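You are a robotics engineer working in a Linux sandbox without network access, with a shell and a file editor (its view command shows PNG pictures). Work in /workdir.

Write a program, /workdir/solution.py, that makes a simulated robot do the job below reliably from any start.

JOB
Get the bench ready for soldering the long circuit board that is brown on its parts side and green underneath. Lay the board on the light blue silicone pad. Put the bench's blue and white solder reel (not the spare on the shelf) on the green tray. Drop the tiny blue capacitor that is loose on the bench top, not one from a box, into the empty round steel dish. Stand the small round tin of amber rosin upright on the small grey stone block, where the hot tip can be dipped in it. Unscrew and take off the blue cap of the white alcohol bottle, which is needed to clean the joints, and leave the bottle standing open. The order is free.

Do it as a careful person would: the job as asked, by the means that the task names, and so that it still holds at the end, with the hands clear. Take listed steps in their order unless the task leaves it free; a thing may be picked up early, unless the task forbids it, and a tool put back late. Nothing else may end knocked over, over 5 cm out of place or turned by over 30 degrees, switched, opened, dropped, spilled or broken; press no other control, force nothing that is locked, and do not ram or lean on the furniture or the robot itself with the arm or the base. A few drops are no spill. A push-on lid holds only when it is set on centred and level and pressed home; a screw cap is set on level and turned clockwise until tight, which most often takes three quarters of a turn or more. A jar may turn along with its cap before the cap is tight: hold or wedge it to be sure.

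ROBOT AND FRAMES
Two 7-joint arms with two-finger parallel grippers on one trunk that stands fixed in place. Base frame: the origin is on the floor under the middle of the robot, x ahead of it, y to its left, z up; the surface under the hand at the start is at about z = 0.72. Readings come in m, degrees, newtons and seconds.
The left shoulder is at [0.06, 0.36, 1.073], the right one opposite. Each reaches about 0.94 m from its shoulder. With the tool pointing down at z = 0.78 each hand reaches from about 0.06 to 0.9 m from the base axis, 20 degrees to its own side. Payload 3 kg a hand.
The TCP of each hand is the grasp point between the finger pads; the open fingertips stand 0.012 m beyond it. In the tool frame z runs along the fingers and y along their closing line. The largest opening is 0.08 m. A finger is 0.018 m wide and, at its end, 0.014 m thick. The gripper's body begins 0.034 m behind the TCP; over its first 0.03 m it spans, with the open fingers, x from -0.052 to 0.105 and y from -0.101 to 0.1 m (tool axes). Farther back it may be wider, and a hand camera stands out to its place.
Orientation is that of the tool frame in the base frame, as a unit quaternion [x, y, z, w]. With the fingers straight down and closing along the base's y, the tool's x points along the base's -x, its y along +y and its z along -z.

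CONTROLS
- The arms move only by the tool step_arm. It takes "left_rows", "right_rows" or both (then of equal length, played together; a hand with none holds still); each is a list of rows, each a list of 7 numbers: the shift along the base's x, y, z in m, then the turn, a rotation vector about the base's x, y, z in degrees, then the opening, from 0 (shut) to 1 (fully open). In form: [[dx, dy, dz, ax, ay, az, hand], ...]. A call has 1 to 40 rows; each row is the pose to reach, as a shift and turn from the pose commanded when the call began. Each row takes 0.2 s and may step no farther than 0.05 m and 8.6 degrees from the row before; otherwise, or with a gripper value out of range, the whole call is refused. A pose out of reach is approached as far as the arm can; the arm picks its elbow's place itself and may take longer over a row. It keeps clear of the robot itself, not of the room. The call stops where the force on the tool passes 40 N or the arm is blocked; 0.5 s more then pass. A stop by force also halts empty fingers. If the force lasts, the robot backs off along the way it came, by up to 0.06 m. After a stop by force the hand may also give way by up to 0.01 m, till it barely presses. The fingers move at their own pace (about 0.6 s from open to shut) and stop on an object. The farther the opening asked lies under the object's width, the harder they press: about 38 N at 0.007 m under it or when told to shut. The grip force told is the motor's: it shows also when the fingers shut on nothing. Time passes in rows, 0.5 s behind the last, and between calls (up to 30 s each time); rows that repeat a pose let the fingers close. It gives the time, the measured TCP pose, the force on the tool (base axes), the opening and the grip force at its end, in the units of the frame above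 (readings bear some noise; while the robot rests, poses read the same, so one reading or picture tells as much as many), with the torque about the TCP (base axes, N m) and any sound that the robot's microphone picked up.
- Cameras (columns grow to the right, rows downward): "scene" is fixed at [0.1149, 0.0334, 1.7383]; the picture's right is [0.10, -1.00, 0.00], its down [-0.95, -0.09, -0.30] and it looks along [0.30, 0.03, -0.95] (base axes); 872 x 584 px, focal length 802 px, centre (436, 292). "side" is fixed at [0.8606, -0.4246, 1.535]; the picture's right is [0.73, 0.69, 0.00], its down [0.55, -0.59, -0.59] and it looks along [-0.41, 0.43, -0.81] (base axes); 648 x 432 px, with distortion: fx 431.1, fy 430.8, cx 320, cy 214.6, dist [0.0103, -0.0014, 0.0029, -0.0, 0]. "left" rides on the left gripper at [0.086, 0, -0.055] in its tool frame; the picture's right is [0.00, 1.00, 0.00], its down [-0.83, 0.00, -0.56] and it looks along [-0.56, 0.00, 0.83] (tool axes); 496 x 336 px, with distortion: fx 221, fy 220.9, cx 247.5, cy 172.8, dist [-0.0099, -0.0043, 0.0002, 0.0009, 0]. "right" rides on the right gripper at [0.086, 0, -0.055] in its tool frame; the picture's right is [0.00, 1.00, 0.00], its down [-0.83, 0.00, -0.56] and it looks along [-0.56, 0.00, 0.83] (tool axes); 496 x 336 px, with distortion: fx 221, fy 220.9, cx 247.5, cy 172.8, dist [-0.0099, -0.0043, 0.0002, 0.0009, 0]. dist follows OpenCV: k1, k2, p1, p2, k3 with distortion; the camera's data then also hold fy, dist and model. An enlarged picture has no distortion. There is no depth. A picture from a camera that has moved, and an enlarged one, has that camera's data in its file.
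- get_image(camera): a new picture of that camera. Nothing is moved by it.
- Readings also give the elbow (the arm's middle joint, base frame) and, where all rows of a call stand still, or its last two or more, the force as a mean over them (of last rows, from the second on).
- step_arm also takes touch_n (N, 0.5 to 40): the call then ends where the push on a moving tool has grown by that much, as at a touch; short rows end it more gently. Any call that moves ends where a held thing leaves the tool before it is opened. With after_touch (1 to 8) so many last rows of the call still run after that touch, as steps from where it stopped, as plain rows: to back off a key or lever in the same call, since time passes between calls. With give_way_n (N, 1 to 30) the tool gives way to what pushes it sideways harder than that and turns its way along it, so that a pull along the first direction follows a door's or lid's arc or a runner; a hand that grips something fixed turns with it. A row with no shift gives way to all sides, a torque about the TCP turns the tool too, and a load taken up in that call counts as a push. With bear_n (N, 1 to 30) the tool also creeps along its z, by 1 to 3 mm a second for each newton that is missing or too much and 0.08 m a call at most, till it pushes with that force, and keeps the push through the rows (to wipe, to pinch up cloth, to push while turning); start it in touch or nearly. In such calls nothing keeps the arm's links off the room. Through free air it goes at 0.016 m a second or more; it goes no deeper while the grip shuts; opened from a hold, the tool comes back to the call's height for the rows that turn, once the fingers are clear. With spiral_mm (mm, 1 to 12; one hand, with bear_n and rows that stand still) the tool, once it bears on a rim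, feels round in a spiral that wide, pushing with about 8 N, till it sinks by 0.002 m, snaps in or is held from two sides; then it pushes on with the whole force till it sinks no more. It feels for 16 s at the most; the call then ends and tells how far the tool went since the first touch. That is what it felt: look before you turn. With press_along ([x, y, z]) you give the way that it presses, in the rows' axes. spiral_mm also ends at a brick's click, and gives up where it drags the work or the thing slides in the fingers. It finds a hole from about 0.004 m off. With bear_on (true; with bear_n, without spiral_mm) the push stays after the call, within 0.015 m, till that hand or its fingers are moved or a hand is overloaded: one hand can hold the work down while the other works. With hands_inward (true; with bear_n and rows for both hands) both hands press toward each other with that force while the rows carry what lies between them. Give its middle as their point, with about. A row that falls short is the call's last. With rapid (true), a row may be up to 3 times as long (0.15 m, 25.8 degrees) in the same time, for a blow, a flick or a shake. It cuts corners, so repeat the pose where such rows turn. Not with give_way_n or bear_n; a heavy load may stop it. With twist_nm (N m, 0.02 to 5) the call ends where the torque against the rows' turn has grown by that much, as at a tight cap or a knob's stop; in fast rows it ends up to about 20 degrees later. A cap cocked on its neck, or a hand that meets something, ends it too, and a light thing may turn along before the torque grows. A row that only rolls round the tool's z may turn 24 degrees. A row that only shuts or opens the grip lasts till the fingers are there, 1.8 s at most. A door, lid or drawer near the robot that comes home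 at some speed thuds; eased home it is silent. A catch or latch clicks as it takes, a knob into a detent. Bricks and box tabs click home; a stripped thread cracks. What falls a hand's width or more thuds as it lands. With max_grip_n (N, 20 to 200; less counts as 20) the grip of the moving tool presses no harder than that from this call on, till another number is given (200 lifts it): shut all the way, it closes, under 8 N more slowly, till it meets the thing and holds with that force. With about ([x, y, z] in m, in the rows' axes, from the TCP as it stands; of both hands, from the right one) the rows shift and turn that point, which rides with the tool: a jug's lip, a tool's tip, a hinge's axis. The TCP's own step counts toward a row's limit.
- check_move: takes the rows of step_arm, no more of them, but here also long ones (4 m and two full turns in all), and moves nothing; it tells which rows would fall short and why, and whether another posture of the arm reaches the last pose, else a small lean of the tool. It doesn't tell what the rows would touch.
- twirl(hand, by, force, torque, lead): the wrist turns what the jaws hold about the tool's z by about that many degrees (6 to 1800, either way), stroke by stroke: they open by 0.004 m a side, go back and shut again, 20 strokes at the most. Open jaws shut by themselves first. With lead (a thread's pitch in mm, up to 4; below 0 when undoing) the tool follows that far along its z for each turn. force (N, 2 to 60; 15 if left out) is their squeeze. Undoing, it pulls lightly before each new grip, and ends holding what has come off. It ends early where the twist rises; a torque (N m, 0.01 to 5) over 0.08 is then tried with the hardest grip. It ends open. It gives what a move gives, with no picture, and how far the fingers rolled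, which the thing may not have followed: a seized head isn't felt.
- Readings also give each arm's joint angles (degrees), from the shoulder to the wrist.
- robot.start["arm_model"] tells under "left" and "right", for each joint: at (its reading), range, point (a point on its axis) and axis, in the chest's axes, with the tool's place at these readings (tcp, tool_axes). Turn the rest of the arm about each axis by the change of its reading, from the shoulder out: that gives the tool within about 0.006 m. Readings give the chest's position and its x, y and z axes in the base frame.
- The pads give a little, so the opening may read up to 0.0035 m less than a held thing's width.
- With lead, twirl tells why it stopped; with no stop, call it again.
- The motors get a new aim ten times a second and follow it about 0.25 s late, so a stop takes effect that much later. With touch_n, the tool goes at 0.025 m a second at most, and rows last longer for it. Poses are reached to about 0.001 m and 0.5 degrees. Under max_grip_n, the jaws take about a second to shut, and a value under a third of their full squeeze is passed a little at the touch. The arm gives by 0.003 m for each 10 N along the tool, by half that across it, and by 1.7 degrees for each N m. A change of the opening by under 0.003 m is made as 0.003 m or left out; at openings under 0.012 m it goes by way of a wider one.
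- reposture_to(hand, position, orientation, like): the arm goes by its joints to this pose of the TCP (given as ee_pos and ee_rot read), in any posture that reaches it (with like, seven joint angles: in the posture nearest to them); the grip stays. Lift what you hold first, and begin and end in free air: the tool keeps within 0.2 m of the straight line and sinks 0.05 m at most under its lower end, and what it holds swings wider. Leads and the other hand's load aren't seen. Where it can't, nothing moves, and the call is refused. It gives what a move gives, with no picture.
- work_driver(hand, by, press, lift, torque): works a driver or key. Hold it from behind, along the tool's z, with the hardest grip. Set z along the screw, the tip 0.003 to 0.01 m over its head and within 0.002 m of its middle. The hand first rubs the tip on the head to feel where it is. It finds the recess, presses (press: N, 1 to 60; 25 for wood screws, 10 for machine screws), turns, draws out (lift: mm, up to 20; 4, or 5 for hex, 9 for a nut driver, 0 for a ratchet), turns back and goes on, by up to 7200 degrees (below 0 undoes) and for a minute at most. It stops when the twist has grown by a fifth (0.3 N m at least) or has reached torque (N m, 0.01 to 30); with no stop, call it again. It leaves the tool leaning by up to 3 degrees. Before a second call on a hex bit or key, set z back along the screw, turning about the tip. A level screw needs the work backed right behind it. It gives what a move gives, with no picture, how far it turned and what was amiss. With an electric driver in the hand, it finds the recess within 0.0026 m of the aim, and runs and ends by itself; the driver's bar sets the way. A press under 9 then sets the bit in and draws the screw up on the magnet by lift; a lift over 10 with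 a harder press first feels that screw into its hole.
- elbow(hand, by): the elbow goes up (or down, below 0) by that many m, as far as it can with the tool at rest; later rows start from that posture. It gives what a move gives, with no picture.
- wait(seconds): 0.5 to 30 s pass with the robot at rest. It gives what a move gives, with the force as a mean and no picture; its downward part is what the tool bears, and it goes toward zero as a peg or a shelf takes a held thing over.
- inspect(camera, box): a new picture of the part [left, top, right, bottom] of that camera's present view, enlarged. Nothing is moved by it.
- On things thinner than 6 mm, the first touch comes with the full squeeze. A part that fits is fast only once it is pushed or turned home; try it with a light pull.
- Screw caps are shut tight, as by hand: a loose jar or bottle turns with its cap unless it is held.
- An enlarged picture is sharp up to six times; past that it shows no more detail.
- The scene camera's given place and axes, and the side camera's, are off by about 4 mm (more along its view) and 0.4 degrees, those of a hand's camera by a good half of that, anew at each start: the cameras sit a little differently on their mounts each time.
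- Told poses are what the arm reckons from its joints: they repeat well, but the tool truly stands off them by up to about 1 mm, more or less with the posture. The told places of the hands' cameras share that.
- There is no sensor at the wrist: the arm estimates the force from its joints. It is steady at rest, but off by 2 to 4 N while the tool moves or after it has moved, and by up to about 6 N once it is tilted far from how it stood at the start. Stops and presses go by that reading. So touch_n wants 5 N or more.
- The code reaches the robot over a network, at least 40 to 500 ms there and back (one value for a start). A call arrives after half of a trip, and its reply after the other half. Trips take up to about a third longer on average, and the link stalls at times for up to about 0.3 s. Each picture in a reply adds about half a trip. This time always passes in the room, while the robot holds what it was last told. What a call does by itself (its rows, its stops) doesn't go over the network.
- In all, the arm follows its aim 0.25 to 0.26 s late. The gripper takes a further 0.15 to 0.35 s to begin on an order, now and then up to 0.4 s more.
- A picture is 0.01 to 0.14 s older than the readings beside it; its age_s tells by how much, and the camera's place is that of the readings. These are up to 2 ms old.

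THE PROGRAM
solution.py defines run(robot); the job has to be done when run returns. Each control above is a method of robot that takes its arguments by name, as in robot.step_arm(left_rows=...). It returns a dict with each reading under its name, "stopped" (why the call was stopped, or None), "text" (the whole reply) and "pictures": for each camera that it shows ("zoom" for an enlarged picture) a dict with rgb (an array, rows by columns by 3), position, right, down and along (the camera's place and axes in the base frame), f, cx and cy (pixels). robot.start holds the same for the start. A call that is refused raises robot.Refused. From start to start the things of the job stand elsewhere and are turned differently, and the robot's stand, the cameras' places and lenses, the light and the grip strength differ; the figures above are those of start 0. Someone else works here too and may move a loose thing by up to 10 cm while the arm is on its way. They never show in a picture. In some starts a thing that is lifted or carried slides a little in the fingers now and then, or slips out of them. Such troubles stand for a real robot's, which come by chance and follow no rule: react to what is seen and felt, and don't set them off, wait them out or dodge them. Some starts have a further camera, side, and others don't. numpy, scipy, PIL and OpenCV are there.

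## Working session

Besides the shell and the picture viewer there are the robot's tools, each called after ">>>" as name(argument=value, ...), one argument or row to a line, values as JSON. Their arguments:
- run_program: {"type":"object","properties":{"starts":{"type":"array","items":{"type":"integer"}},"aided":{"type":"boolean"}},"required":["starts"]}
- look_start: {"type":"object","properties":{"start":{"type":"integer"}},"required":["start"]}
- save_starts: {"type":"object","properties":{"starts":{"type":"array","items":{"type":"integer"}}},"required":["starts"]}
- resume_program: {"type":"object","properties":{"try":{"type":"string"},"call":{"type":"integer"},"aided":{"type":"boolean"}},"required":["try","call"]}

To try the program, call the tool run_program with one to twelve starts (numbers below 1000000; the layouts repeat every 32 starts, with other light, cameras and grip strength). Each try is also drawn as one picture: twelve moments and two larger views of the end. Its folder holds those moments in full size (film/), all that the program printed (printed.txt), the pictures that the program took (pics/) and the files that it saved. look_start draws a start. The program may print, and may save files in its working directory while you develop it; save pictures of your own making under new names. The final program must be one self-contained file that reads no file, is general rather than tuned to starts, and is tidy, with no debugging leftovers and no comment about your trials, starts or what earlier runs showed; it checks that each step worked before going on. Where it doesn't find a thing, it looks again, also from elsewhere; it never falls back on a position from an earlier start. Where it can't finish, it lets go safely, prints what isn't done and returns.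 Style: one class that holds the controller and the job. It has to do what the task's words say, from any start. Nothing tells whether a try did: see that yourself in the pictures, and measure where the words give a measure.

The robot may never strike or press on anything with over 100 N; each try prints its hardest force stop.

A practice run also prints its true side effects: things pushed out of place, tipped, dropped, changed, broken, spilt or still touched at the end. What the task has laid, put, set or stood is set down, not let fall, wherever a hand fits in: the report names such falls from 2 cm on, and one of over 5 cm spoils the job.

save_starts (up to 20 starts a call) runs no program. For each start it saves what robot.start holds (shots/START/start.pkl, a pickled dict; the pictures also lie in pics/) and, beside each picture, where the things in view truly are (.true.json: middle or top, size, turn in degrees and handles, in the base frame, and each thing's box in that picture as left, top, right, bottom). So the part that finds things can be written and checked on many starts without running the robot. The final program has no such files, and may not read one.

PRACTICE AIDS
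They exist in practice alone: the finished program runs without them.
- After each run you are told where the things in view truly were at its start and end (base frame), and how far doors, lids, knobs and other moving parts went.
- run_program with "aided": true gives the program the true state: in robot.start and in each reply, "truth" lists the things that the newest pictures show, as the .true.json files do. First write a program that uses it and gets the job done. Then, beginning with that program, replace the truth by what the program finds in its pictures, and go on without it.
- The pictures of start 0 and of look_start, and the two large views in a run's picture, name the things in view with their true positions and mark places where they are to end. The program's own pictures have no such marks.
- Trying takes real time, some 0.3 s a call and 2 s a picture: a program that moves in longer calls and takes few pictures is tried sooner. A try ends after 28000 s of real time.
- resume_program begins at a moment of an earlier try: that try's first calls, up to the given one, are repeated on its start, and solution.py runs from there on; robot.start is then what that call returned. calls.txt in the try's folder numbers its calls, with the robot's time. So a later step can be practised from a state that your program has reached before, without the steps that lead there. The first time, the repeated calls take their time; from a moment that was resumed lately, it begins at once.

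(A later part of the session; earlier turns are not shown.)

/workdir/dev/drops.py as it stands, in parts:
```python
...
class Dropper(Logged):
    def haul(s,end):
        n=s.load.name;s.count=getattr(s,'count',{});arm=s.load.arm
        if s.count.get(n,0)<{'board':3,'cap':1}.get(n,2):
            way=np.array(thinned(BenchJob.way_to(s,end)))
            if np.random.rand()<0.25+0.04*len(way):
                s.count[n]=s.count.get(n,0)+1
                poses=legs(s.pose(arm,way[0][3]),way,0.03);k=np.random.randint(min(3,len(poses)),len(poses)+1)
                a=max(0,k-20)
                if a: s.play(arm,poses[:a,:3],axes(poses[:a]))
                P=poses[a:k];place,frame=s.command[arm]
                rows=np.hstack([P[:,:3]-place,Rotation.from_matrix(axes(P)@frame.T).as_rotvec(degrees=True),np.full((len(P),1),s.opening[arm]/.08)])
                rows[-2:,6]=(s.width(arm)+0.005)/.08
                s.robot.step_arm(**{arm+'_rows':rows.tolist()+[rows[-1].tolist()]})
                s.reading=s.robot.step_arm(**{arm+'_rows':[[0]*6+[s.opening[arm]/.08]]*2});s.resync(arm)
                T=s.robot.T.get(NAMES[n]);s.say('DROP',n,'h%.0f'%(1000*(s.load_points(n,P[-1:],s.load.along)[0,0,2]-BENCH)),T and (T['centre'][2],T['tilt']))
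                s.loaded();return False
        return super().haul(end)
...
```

>>> resume_program(
  try="032_start251",
  call=63,
  aided=true,
)

```text
start 251: the program ran to its end; ended at 521 s after 224 calls; force stops 0; side effects: none; picture: runs/034_start251/film.png
truly, at the start (base frame, m): green control board middle [0.487, 0.099, 0.728], turned -101.0 degrees; blue silicone heat pad middle [0.417, -0.15, 0.724], turned -98.0 degrees; solder reel middle [0.516, -0.214, 0.73], turned -50.0 degrees; green tray top [0.45, -0.328, 0.722], turned -6.0 degrees; new blue capacitor middle [0.435, 0.206, 0.726], turned 87.0 degrees; steel dish middle [0.474, 0.311, 0.736], turned 38.0 degrees; rosin tin middle [0.602, -0.24, 0.732], turned -73.0 degrees; grey abrasive block middle [0.704, -0.41, 0.727], turned -57.0 degrees; alcohol bottle middle [0.483, -0.06, 0.781], turned 127.0 degrees; alcohol bottle cap middle [0.483, -0.06, 0.838], turned 127.0 degrees; bulged capacitor middle [0.475, 0.064, 0.728], turned -101.0 degrees; green tray middle [0.45, -0.328, 0.727], turned -6.0 degrees; gun trigger middle [0.772, 0.115, 0.746], slid to -0.0 (shut 0.0, open 0.005); soldering gun cord middle [0.673, -0.391, 0.725]; soldering gun middle [0.781, 0.103, 0.746], turned 72.0 degrees; black test probe middle [0.722, 0.24, 0.725], turned -112.0 degrees
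truly, at the end (base frame, m): green control board middle [0.418, -0.149, 0.736], turned -173.0 degrees; blue silicone heat pad middle [0.418, -0.15, 0.724], turned -98.0 degrees; solder reel middle [0.457, -0.336, 0.732], turned -59.0 degrees; green tray top [0.45, -0.328, 0.722], turned -6.0 degrees; new blue capacitor middle [0.475, 0.311, 0.73], turned 103.0 degrees; steel dish middle [0.474, 0.311, 0.736], turned 38.0 degrees; rosin tin middle [0.704, -0.408, 0.746], turned -89.0 degrees; grey abrasive block middle [0.704, -0.41, 0.727], turned -57.0 degrees; alcohol bottle middle [0.483, -0.06, 0.781], turned 127.0 degrees
truly, parts that move: gun trigger slides from 0 (shut) to 5 (open) mm: -0 at the start, -0 to -0 on the way, -0 at the end
1 SWING False [  7.   2.   0. 105.   0.  72. -83.] 15
25 survey MISSING block
170 survey MISSING block
195 survey MISSING block
220 survey MISSING block
Not done: the tin is not seen at the block
cap ([0.58, -0.163, 0.727], 0) real 452
```

>>> resume_program(
  try="032_start251",
  call=467,
  aided=true,
)

```text
start 251: the program ran to its end; ended at 981 s after 79 calls; force stops 0; side effects: control board was dropped, not set down; picture: runs/035_start251/film.png
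truly, at the start (base frame, m): green control board middle [0.487, 0.099, 0.728], turned -101.0 degrees; blue silicone heat pad middle [0.417, -0.15, 0.724], turned -98.0 degrees; solder reel middle [0.516, -0.214, 0.73], turned -50.0 degrees; green tray top [0.45, -0.328, 0.722], turned -6.0 degrees; new blue capacitor middle [0.435, 0.206, 0.726], turned 87.0 degrees; steel dish middle [0.474, 0.311, 0.736], turned 38.0 degrees; rosin tin middle [0.602, -0.24, 0.732], turned -73.0 degrees; grey abrasive block middle [0.704, -0.41, 0.727], turned -57.0 degrees; alcohol bottle middle [0.483, -0.06, 0.781], turned 127.0 degrees; alcohol bottle cap middle [0.483, -0.06, 0.838], turned 127.0 degrees; bulged capacitor middle [0.475, 0.064, 0.728], turned -101.0 degrees; green tray middle [0.45, -0.328, 0.727], turned -6.0 degrees; gun trigger middle [0.772, 0.115, 0.746], slid to -0.0 (shut 0.0, open 0.005); soldering gun cord middle [0.673, -0.391, 0.725]; soldering gun middle [0.781, 0.103, 0.746], turned 72.0 degrees; black test probe middle [0.722, 0.24, 0.725], turned -112.0 degrees
truly, at the end (base frame, m): green control board middle [0.625, 0.011, 0.728], turned 171.0 degrees; blue silicone heat pad middle [0.417, -0.15, 0.724], turned -98.0 degrees; solder reel middle [0.443, -0.352, 0.732], turned -62.0 degrees; green tray top [0.451, -0.33, 0.722], turned -6.0 degrees; new blue capacitor middle [0.475, 0.312, 0.73], turned 103.0 degrees; steel dish middle [0.474, 0.311, 0.736], turned 38.0 degrees; rosin tin middle [0.704, -0.408, 0.746], turned -89.0 degrees; grey abrasive block middle [0.704, -0.41, 0.727], turned -57.0 degrees; alcohol bottle middle [0.483, -0.06, 0.781], turned 127.0 degrees
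truly, parts that move: gun trigger slides from 0 (shut) to 5 (open) mm: -0 at the start, -0 to -0 on the way, -0 at the end
25 survey board 0.25 MISSING block
50 survey board 0.25 MISSING block
75 survey board 0.25 MISSING block
Not done: the board is not seen at the pad; the tin is not seen at the block; the bottle is not seen standing open
cap ([0.553, -0.138, 0.727], 0) real 144
```

```bash
cd /workdir; sed -i 's/k=np.random.randint(min(3,len(poses)),len(poses)+1)/k=len(poses) if np.random.rand()<0.3 else np.random.randint(min(3,len(poses)),len(poses)+1)/' dev/drops.py; dev/use drops
```

```text
(no output)
```

>>> run_program(
  starts=[251,246,249,228,235,242],
  aided=true,
)

```text
start 251: the program ran to its end; ended at 1054 s after 607 calls; force stops 0; side effects: none; picture: runs/036_start251/film.png
truly, at the start (base frame, m): green control board middle [0.487, 0.099, 0.728], turned -101.0 degrees; blue silicone heat pad middle [0.417, -0.15, 0.724], turned -98.0 degrees; solder reel middle [0.516, -0.214, 0.73], turned -50.0 degrees; green tray top [0.45, -0.328, 0.722], turned -6.0 degrees; new blue capacitor middle [0.435, 0.206, 0.726], turned 87.0 degrees; steel dish middle [0.474, 0.311, 0.736], turned 38.0 degrees; rosin tin middle [0.602, -0.24, 0.732], turned -73.0 degrees; grey abrasive block middle [0.704, -0.41, 0.727], turned -57.0 degrees; alcohol bottle middle [0.483, -0.06, 0.781], turned 127.0 degrees; alcohol bottle cap middle [0.483, -0.06, 0.838], turned 127.0 degrees; bulged capacitor middle [0.475, 0.064, 0.728], turned -101.0 degrees; green tray middle [0.45, -0.328, 0.727], turned -6.0 degrees; gun trigger middle [0.772, 0.115, 0.746], slid to -0.0 (shut 0.0, open 0.005); soldering gun cord middle [0.673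, -0.391, 0.725]; soldering gun middle [0.781, 0.103, 0.746], turned 72.0 degrees; black test probe middle [0.722, 0.24, 0.725], turned -112.0 degrees
truly, at the end (base frame, m): green control board middle [0.419, -0.149, 0.736], turned -7.0 degrees; blue silicone heat pad middle [0.417, -0.15, 0.724], turned -98.0 degrees; solder reel middle [0.456, -0.337, 0.732], turned -62.0 degrees; green tray top [0.45, -0.328, 0.722], turned -6.0 degrees; new blue capacitor middle [0.468, 0.314, 0.729], turned -23.0 degrees; steel dish middle [0.475, 0.312, 0.736], turned 38.0 degrees; rosin tin middle [0.703, -0.407, 0.746], turned -149.0 degrees; grey abrasive block middle [0.705, -0.41, 0.727], turned -54.0 degrees; alcohol bottle middle [0.483, -0.06, 0.781], turned 127.0 degrees
truly, parts that move: gun trigger slides from 0 (shut) to 5 (open) mm: -0 at the start, -0 to -0 on the way, -0 at the end; red socket switch turns from -12 (shut) to 12 (open) degrees: 12 at the start, 12 to 12 on the way, 12 at the end
41 DROP tin h27 (0.741, 36)
42 FAILED tin r t0 a0.00 165>150 m-0.3
81 DROP board h27 (0.728, 0)
82 FAILED boar l t0 a0.00 259>185 m-1.0
145 DROP tin h27 (0.74, 27)
146 FAILED tin r t0 a0.00 -45>-45 m-1.2
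180 ## CONFIRM tin True 0.17/3.4 moved 1.2
193 ## CONFIRM tin False 0.83/1.2 moved 7.7
193 FAILED tin r t0 a0.00 120>119 m-1.4
260 DROP board h27 (0.733, 4)
261 FAILED boar r t0 a0.00 72>7 m-1.6
300 DROP board h34 (0.731, 3)
301 FAILED boar l t0 a-0.02 225>365 m-2.9
365 DROP capacitor h49 (0.725, 90)
366 FAILED capa l t0 a0.00 -150>-135 m-3.0
398 ## CONFIRM capacitor True 0.12/7.6 moved 5.5
400 ## CONFIRM capacitor False none 
400 FAILED capa r t0 a0.00 105>105 m-8.1
432 ## CONFIRM capacitor False none 
432 FAILED capa l t0 a0.00 -75>-75 m-8.1
461 WATCH False cap:scene:0.90/1.7 dish:scene:0.34/81.3
461 FAILED capa r t0 a0.00 60>59 m-8.5
493 ## CONFIRM capacitor True 0.17/7.0 moved 5.1
495 ## CONFIRM capacitor True none 
504 DROP capacitor h49 (0.729, 90)
505 FAILED capa l t0 a0.00 60>59 m-8.5
The bench is ready.
cap ([0.553, -0.163, 0.727], 0) real 1220

start 246: the program ran to its end; ended at 595 s after 376 calls; force stops 0; side effects: solder reel was let fall 4 cm into its place; picture: runs/036_start246/film.png
truly, at the start (base frame, m): green control board middle [0.399, 0.111, 0.728], turned -137.0 degrees; blue silicone heat pad middle [0.406, -0.22, 0.724], turned -80.0 degrees; solder reel middle [0.476, -0.121, 0.73], turned -87.0 degrees; green tray top [0.449, -0.339, 0.722], turned 1.0 degrees; new blue capacitor middle [0.444, 0.005, 0.726], turned 144.0 degrees; steel dish middle [0.504, 0.305, 0.736], turned -15.0 degrees; rosin tin middle [0.687, -0.165, 0.732], turned -18.0 degrees; grey abrasive block middle [0.771, -0.269, 0.727], turned 0.0 degrees; alcohol bottle middle [0.523, -0.014, 0.781], turned -154.0 degrees; alcohol bottle cap middle [0.523, -0.014, 0.838], turned -154.0 degrees; green tray middle [0.449, -0.339,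 0.727], turned 1.0 degrees; gun trigger middle [0.71, 0.143, 0.746], slid to -0.0 (shut 0.0, open 0.005); soldering gun middle [0.721, 0.131, 0.746], turned 80.0 degrees; soldering gun cord middle [0.679, -0.372, 0.725]; red test probe middle [0.664, 0.241, 0.725], turned -98.0 degrees; black test probe middle [0.645, 0.261, 0.725], turned -105.0 degrees
truly, at the end (base frame, m): green control board middle [0.4, -0.208, 0.736], turned -171.0 degrees; blue silicone heat pad middle [0.406, -0.221, 0.724], turned -79.0 degrees; solder reel middle [0.46, -0.342, 0.732], turned -100.0 degrees; green tray top [0.449, -0.339, 0.722], turned 1.0 degrees; new blue capacitor middle [0.503, 0.292, 0.73], turned -168.0 degrees; steel dish middle [0.504, 0.305, 0.736], turned -15.0 degrees; rosin tin middle [0.771, -0.269, 0.746], turned -33.0 degrees; grey abrasive block middle [0.771, -0.269, 0.727], turned 0.0 degrees; alcohol bottle middle [0.523, -0.014, 0.781], turned -152.0 degrees
truly, parts that move: gun trigger slides from 0 (shut) to 5 (open) mm: -0 at the start, -0 to -0 on the way, -0 at the end; right crocodile clip turns from 0 (shut) to 24 (open) degrees: -0 at the start, -0 to -0 on the way, -0 at the end; right clip arm turns from 0 (shut) to 60 (open) degrees: -0 at the start, -0 to -0 on the way, -0 at the end; tweezers leg turns from 0 (shut) to 3 (open) degrees: -0 at the start, -0 to -0 on the way, -0 at the end; left crocodile clip turns from 0 (shut) to 24 (open) degrees: -0 at the start, -0 to -0 on the way, -0 at the end
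62 DROP board h38 (0.738, 11)
63 FAILED boar l t0 a0.00 43>10 m-0.9
107 DROP board h27 (0.736, 0)
108 FAILED boar l t0 a0.00 203>190 m-0.9
147 DROP reel h27 (0.73, 0)
148 FAILED reel r t0 a0.00 -267>-284 m-1.1
190 DROP reel h43 (0.732, 0)
191 FAILED reel r t0 a0.00 51>45 m-2.1
231 DROP capacitor h27 (0.726, 0)
232 FAILED capa l t15 a0.00 -150>-75 m-3.6
274 DROP capacitor h49 (0.73, 0)
275 FAILED capa l t0 a0.00 30>45 m-3.0
348 DROP cap h116 (0.727, 0)
The bench is ready.
cap ([0.537, -0.091, 0.727], 0) real 732

start 249: the program ran to its end; ended at 467 s after 258 calls; force stops 0; side effects: none; picture: runs/036_start249/film.png
truly, at the start (base frame, m): green control board middle [0.386, -0.029, 0.728], turned 123.0 degrees; blue silicone heat pad middle [0.377, -0.206, 0.724], turned -122.0 degrees; solder reel middle [0.505, -0.24, 0.73], turned 22.0 degrees; green tray top [0.422, -0.353, 0.722], turned -5.0 degrees; new blue capacitor middle [0.544, 0.028, 0.726], turned 145.0 degrees; steel dish middle [0.44, 0.304, 0.736], turned -114.0 degrees; rosin tin middle [0.818, -0.322, 0.732], turned -143.0 degrees; grey abrasive block middle [0.695, -0.256, 0.727], turned 6.0 degrees; alcohol bottle middle [0.473, 0.123, 0.781], turned 59.0 degrees; alcohol bottle cap middle [0.473, 0.123, 0.838], turned 59.0 degrees; gun trigger middle [0.734, 0.097, 0.746], slid to -0.0 (shut 0.0, open 0.005); red test probe middle [0.699, 0.2, 0.725], turned -104.0 degrees; black test probe middle [0.682, 0.221, 0.725], turned -111.0 degrees; soldering gun middle [0.744, 0.085, 0.746], turned 73.0 degrees; green tray middle [0.422, -0.353, 0.727], turned -5.0 degrees; soldering gun cord middle [0.647, -0.411, 0.725]
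truly, at the end (base frame, m): green control board middle [0.377, -0.205, 0.736], turned 148.0 degrees; blue silicone heat pad middle [0.377, -0.206, 0.724], turned -122.0 degrees; solder reel middle [0.429, -0.345, 0.732], turned 48.0 degrees; green tray top [0.422, -0.353, 0.722], turned -5.0 degrees; new blue capacitor middle [0.455, 0.307, 0.73], turned 155.0 degrees; steel dish middle [0.44, 0.304, 0.736], turned -114.0 degrees; rosin tin middle [0.695, -0.255, 0.746], turned -143.0 degrees; grey abrasive block middle [0.695, -0.256, 0.727], turned 6.0 degrees; alcohol bottle middle [0.474, 0.122, 0.781], turned 59.0 degrees
truly, parts that move: gun trigger slides from 0 (shut) to 5 (open) mm: -0 at the start, -0 to -0 on the way, -0 at the end; right crocodile clip turns from 0 (shut) to 24 (open) degrees: -0 at the start, -0 to -0 on the way, -0 at the end; tweezers leg turns from 0 (shut) to 3 (open) degrees: -0 at the start, -0 to -0 on the way, -0 at the end; long-nose pliers handle turns from 0 (shut) to 38 (open) degrees: -0 at the start, -0 to -0 on the way, -0 at the end
85 DROP capacitor h27 (0.726, 0)
86 FAILED capa r t0 a0.00 165>180 m-2.1
156 DROP capacitor h49 (0.73, 0)
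157 FAILED capa l t0 a0.00 15>15 m-2.8
230 DROP cap h27 (0.727, 0)
The bench is ready.
cap ([0.528, 0.217, 0.727], 0) real 570

start 228: the program ran to its end; ended at 681 s after 423 calls; force stops 0; side effects: rosin tin tipped; control board on the floor; old capacitor on the floor; picture: runs/036_start228/film.png
truly, at the start (base frame, m): green control board middle [0.341, 0.11, 0.728], turned -154.0 degrees; blue silicone heat pad middle [0.354, -0.164, 0.724], turned -150.0 degrees; solder reel middle [0.458, -0.195, 0.73], turned 74.0 degrees; green tray top [0.406, -0.32, 0.722], turned 2.0 degrees; new blue capacitor middle [0.389, 0.304, 0.726], turned -3.0 degrees; steel dish middle [0.319, 0.278, 0.736], turned -85.0 degrees; rosin tin middle [0.689, -0.027, 0.732], turned 95.0 degrees; grey abrasive block middle [0.79, -0.29, 0.727], turned -111.0 degrees; alcohol bottle middle [0.475, -0.105, 0.781], turned -122.0 degrees; gun trigger middle [0.659, 0.165, 0.746], slid to -0.0 (shut 0.0, open 0.005); black test probe middle [0.592, 0.282, 0.725], turned -104.0 degrees; red test probe middle [0.611, 0.263, 0.725], turned -97.0 degrees; soldering gun cord middle [0.636, -0.35, 0.725]; alcohol bottle cap middle [0.475, -0.105, 0.838], turned -122.0 degrees; soldering gun middle [0.67, 0.154, 0.746], turned 80.0 degrees; bulged capacitor middle [0.306, 0.1, 0.728], turned -154.0 degrees
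truly, at the end (base frame, m): green control board middle [-0.249, -0.801, 0.008], turned 25.0 degrees; blue silicone heat pad middle [0.354, -0.164, 0.724], turned -150.0 degrees; solder reel middle [0.406, -0.307, 0.732], turned 92.0 degrees; green tray top [0.406, -0.32, 0.722], turned 2.0 degrees; new blue capacitor middle [0.326, 0.281, 0.729], turned -83.0 degrees; steel dish middle [0.319, 0.278, 0.736], turned -85.0 degrees; rosin tin middle [0.798, -0.31, 0.754], turned -126.0 degrees; grey abrasive block middle [0.795, -0.296, 0.727], turned -111.0 degrees; alcohol bottle middle [0.474, -0.104, 0.781], turned -121.0 degrees
truly, parts that move: gun trigger slides from 0 (shut) to 5 (open) mm: -0 at the start, -0 to -0 on the way, -0 at the end; right crocodile clip turns from 0 (shut) to 24 (open) degrees: -0 at the start, -0 to -0 on the way, -0 at the end; right clip arm turns from 0 (shut) to 60 (open) degrees: -0 at the start, -0 to -0 on the way, -0 at the end; stand lens turns from 0 (shut) to 70 (open) degrees: 0 at the start, 0 to 0 on the way, 0 at the end; left crocodile clip turns from 0 (shut) to 24 (open) degrees: -0 at the start, -0 to -0 on the way, -0 at the end; long-nose pliers handle turns from 0 (shut) to 38 (open) degrees: -0 at the start, -0 to -0 on the way, -0 at the end; left clip arm turns from 0 (shut) to 60 (open) degrees: -0 at the start, -0 to -0 on the way, -0 at the end; tweezers leg turns from 0 (shut) to 3 (open) degrees: -0 at the start, -0 to -0 on the way, -0 at the end
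66 DROP board h27 (0.728, 0)
67 FAILED boar l t0 a0.00 26>-30 m-2.2
109 FAILED boar l t0 a0.00 185>149 m-1.8
135 survey MISSING board
150 DROP capacitor h49 (0.729, 90)
151 FAILED capa r t0 a0.00 -165>-164 m-2.2
177 survey MISSING board
188 WATCH False dish:scene:0.77/8.5 cap:side:0.46/25.8
188 FAILED tin r t35 a0.00 -165>-209 m-3.6
214 survey MISSING board
230 DROP tin h27 (0.745, 7)
231 FAILED tin r t50 a0.00 -120>-150 m-4.5
257 survey block 0.33 MISSING board
271 DROP tin h59 (0.754, 90)
272 FAILED tin r t0 a0.00 -15>-15 m-1.8
298 survey MISSING tin block board
372 survey MISSING tin block board
397 survey MISSING tin block board
422 survey MISSING tin block board
Not done: the board is not seen at the pad; the tin is not seen at the block
cap ([0.494, -0.181, 0.727], 0) real 884

start 235: the program ran to its end; ended at 722 s after 433 calls; force stops 1, the hardest at 40 N; side effects: solder reel was let fall 3 cm into its place; picture: runs/036_start235/film.png
truly, at the start (base frame, m): green control board middle [0.425, 0.125, 0.728], turned -62.0 degrees; blue silicone heat pad middle [0.427, -0.118, 0.724], turned 176.0 degrees; solder reel middle [0.531, -0.14, 0.73], turned -15.0 degrees; green tray top [0.474, -0.283, 0.722], turned 7.0 degrees; new blue capacitor middle [0.341, 0.146, 0.726], turned -163.0 degrees; steel dish middle [0.47, 0.291, 0.736], turned -153.0 degrees; rosin tin middle [0.809, -0.225, 0.732], turned -155.0 degrees; grey abrasive block middle [0.912, -0.094, 0.727], turned -7.0 degrees; alcohol bottle middle [0.54, 0.032, 0.781], turned -17.0 degrees; alcohol bottle cap middle [0.54, 0.032, 0.838], turned -17.0 degrees; green tray middle [0.474, -0.283, 0.727], turned 7.0 degrees; gun trigger middle [0.688,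 0.221, 0.746], slid to -0.0 (shut 0.0, open 0.005); soldering gun middle [0.7, 0.211, 0.746], turned 85.0 degrees; soldering gun cord middle [0.706, -0.295, 0.725]; red test probe middle [0.632, 0.314, 0.725], turned -92.0 degrees; black test probe middle [0.612, 0.332, 0.725], turned -99.0 degrees
truly, at the end (base frame, m): green control board middle [0.425, -0.118, 0.736], turned -92.0 degrees; blue silicone heat pad middle [0.427, -0.118, 0.724], turned 176.0 degrees; solder reel middle [0.498, -0.276, 0.732], turned -33.0 degrees; green tray top [0.474, -0.283, 0.722], turned 7.0 degrees; new blue capacitor middle [0.469, 0.305, 0.73], turned -162.0 degrees; steel dish middle [0.47, 0.291, 0.736], turned -153.0 degrees; rosin tin middle [0.913, -0.093, 0.746], turned -102.0 degrees; grey abrasive block middle [0.912, -0.094, 0.727], turned -7.0 degrees; alcohol bottle middle [0.541, 0.031, 0.781], turned -17.0 degrees
truly, parts that move: gun trigger slides from 0 (shut) to 5 (open) mm: -0 at the start, -0 to -0 on the way, -0 at the end; right crocodile clip turns from 0 (shut) to 24 (open) degrees: -0 at the start, -0 to -0 on the way, -0 at the end; right clip arm turns from 0 (shut) to 60 (open) degrees: -0 at the start, -0 to -0 on the way, -0 at the end; long-nose pliers handle turns from 0 (shut) to 38 (open) degrees: -0 at the start, -0 to -0 on the way, -0 at the end; tweezers leg turns from 0 (shut) to 3 (open) degrees: -0 at the start, -0 to -0 on the way, -0 at the end; red socket switch turns from -12 (shut) to 12 (open) degrees: 12 at the start, 12 to 12 on the way, 12 at the end
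40 DROP reel h42 (0.732, 0)
41 FAILED reel l t0 a0.00 -38>-60 m-0.5
81 DROP board h27 (0.735, 5)
82 FAILED boar l t0 a0.00 297>265 m-0.7
123 DROP board h27 (0.732, 11)
124 FAILED boar r t0 a0.02 83>85 m-1.5
164 DROP capacitor h27 (0.726, 0)
165 FAILED capa r t0 a0.00 165>165 m-2.5
207 DROP capacitor h48 (0.73, 0)
208 FAILED capa r t0 a0.00 90>90 m-2.6
269 DROP tin h27 (0.732, 0)
270 FAILED tin r t42 a0.00 165>195 m-11.2
310 DROP tin h28 (0.732, 0)
311 FAILED tin r t42 a0.00 -165>-165 m-12.4
405 DROP cap h109 (0.727, 0)
The bench is ready.
cap ([0.52, 0.11, 0.727], 0) real 842

start 242: the program ran to its end; ended at 789 s after 397 calls; force stops 0; side effects: none; picture: runs/036_start242/film.png
truly, at the start (base frame, m): green control board middle [0.376, 0.091, 0.728], turned -87.0 degrees; blue silicone heat pad middle [0.423, -0.138, 0.724], turned 23.0 degrees; solder reel middle [0.54, -0.107, 0.73], turned -64.0 degrees; green tray top [0.466, -0.271, 0.722], turned 2.0 degrees; new blue capacitor middle [0.521, 0.164, 0.726], turned -108.0 degrees; steel dish middle [0.365, 0.258, 0.736], turned 17.0 degrees; rosin tin middle [0.738, -0.247, 0.732], turned -133.0 degrees; grey abrasive block middle [0.766, -0.169, 0.727], turned 162.0 degrees; alcohol bottle middle [0.539, -0.011, 0.781], turned 135.0 degrees; alcohol bottle cap middle [0.539, -0.011, 0.838], turned 135.0 degrees; bulged capacitor middle [0.371, 0.055, 0.728], turned -87.0 degrees; gun trigger middle [0.719, 0.215, 0.746], slid to -0.0 (shut 0.0, open 0.005); soldering gun middle [0.73, 0.204, 0.746], turned 81.0 degrees; red test probe middle [0.67, 0.312, 0.725], turned -97.0 degrees; black test probe middle [0.651, 0.331, 0.725], turned -104.0 degrees; green tray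 middle [0.466, -0.271, 0.727], turned 2.0 degrees
truly, at the end (base frame, m): green control board middle [0.424, -0.138, 0.736], turned -22.0 degrees; blue silicone heat pad middle [0.423, -0.138, 0.724], turned 23.0 degrees; solder reel middle [0.483, -0.269, 0.732], turned -85.0 degrees; green tray top [0.466, -0.271, 0.722], turned 2.0 degrees; new blue capacitor middle [0.345, 0.252, 0.729], turned -163.0 degrees; steel dish middle [0.365, 0.258, 0.736], turned 17.0 degrees; rosin tin middle [0.767, -0.169, 0.746], turned -133.0 degrees; grey abrasive block middle [0.766, -0.169, 0.727], turned 162.0 degrees; alcohol bottle middle [0.539, -0.011, 0.781], turned 141.0 degrees
truly, parts that move: gun trigger slides from 0 (shut) to 5 (open) mm: -0 at the start, -0 to -0 on the way, -0 at the end; right crocodile clip turns from 0 (shut) to 24 (open) degrees: -0 at the start, -0 to -0 on the way, -0 at the end; right clip arm turns from 0 (shut) to 60 (open) degrees: -0 at the start, -0 to -0 on the way, -0 at the end; red socket switch turns from -12 (shut) to 12 (open) degrees: 12 at the start, 12 to 12 on the way, 12 at the end; tweezers leg turns from 0 (shut) to 3 (open) degrees: -0 at the start, -0 to -0 on the way, -0 at the end
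39 DROP tin h27 (0.732, 0)
40 FAILED tin r t0 a0.00 30>30 m-0.2
101 DROP reel h42 (0.732, 0)
102 FAILED reel r t15 a0.00 -36>-59 m-1.2
144 DROP capacitor h46 (0.725, 90)
145 FAILED capa r t0 a0.00 -15>0 m-1.9
185 DROP board h38 (0.728, 0)
186 FAILED boar r t0 a0.00 92>158 m-2.2
225 DROP board h38 (0.728, 0)
226 FAILED boar l t0 a0.00 329>338 m-1.7
258 ## CONFIRM capacitor True 0.13/6.1 moved 7.1
260 ## CONFIRM capacitor True 0.15/11.5 moved 5.5
270 DROP capacitor h48 (0.729, 90)
271 FAILED capa r t0 a0.00 -165>-165 m-4.9
The bench is ready.
cap ([0.586, -0.115, 0.727], 0) real 922
```

```bash
cd /workdir; dev/lg runs/036_start228 150 | awk '/^6[4-6] /,/^67 /' | head -8; dev/lg runs/036_start228 150 | awk '/^92 /,/^111 /' | grep -v "inspect\|WATCH"
```

```text
64 116 l 5 [0.3426,0.1104,0.7593] F [1.1,1.8,0.5] w 0.0488 42 q 39 19 1 157 -5 4 71
      * board [0.342,0.11,0.755] -154.0 0
65 119 l 9 [0.3395,-0.0476,0.7594] F [1.2,0.4,0.2] w 0.0537 0 q 48 28 6 136 -10 16 64
      * board [0.337,-0.016,0.728] -174.0 0
66 120 l 2 [0.3395,-0.0476,0.7594] F [1.1,0.4,0.1] w 0.0398 0 q 48 28 6 136 -10 16 64
## DROP board h27 (0.728,0)
67 122 wait r 0 [0.3301,-0.6004,1.1] F [0.4,0.2,-0.8] w 0.08 0 q -43 -35 1 148 1 67 -42
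## SURVEY cap^ 0.83/0.0 bott 0.00/0.0 pad 0.93/1.3 boar 0.68/0.8 tray 0.69/1.5 reel^ 0.81/1.8 bloc 0.70/1.3 tin 0.78/1.1 dish 0.60/1.2 capa 0.84/1.1
## PLAN boar l t0 a0.00 185>149 m-1.8
94 164 repo r 0 [0.3299,-0.6004,1.1004] F [0.0,0.2,-0.6] w 0.08 0 q -43 -35 1 147 0 68 -42
95 168 repo l 0 [0.3382,-0.0162,0.9999] F [0.6,0.6,0.8] w 0.0398 0 q 51 -8 2 139 0 49 -121
96 169 l 6 [0.3373,-0.0153,0.8548] F [0.6,0.8,0.4] w 0.0617 0 q 50 10 3 144 -1 26 -120
99 172 l 5 [0.3373,-0.0152,0.8167] F [0.3,0.9,0.1] w 0.0617 0 q 52 16 1 143 -1 21 -120
## CONFIRM board True 0.50/1.6 moved 1.0
101 175 l 7 [0.337,-0.014,0.7615] F [1.0,1.1,1.2] w 0.0617 0 q 52 25 1 142 -2 13 -119
## CONFIRM board True 0.52/1.6 moved 0.0
103 180 l 18 [0.3368,-0.0136,0.7326] F [0.6,1.0,1.1] w 0.0617 0 q 52 30 1 140 -3 10 -118 TOUCH row 17
106 184 l 15 [0.3371,-0.014,0.7327] F [0.5,1.4,-0.1] w 0.0488 42 q 52 30 1 140 -3 10 -119
      * board [0.337,-0.014,0.728] -174.0 0
107 185 l 5 [0.3375,-0.0149,0.7589] F [1.0,1.1,-0.3] w 0.0488 43 q 51 26 2 141 -3 13 -118
      * board [0.338,-0.015,0.754] -174.0 0
WAY len 0.26 of 0.23,high 0.038,12 rows,0.3s
108 189 l 13 [0.3067,-0.2459,0.7695] F [0.9,1.0,-0.4] w 0.0387 0 q 59 44 9 101 -11 36 -136 stopped in row 13 (left hand): the held thing left the tool
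      * board [0.244,-0.242,0.705] 174.0 32
109 190 wait r 0 [0.33,-0.6003,1.1003] F [-0.3,1.4,-1.1] w 0.08 0 q -43 -35 1 147 0 68 -42 heard: thud
      * board [-0.249,-0.801,0.008] 25.0 0
## FAILED boar l t0 a0.00 185>149 m-1.8
110 192 l 7 [0.3065,-0.246,1.0004] F [0.1,0.9,1.1] w 0.0387 0 q 55 22 14 99 -6 59 -139
111 195 repo l 0 [0.6022,0.2608,1.1399] F [0.4,1.1,-0.5] w 0.0387 0 q 17 -2 -7 110 0 71 -80
```

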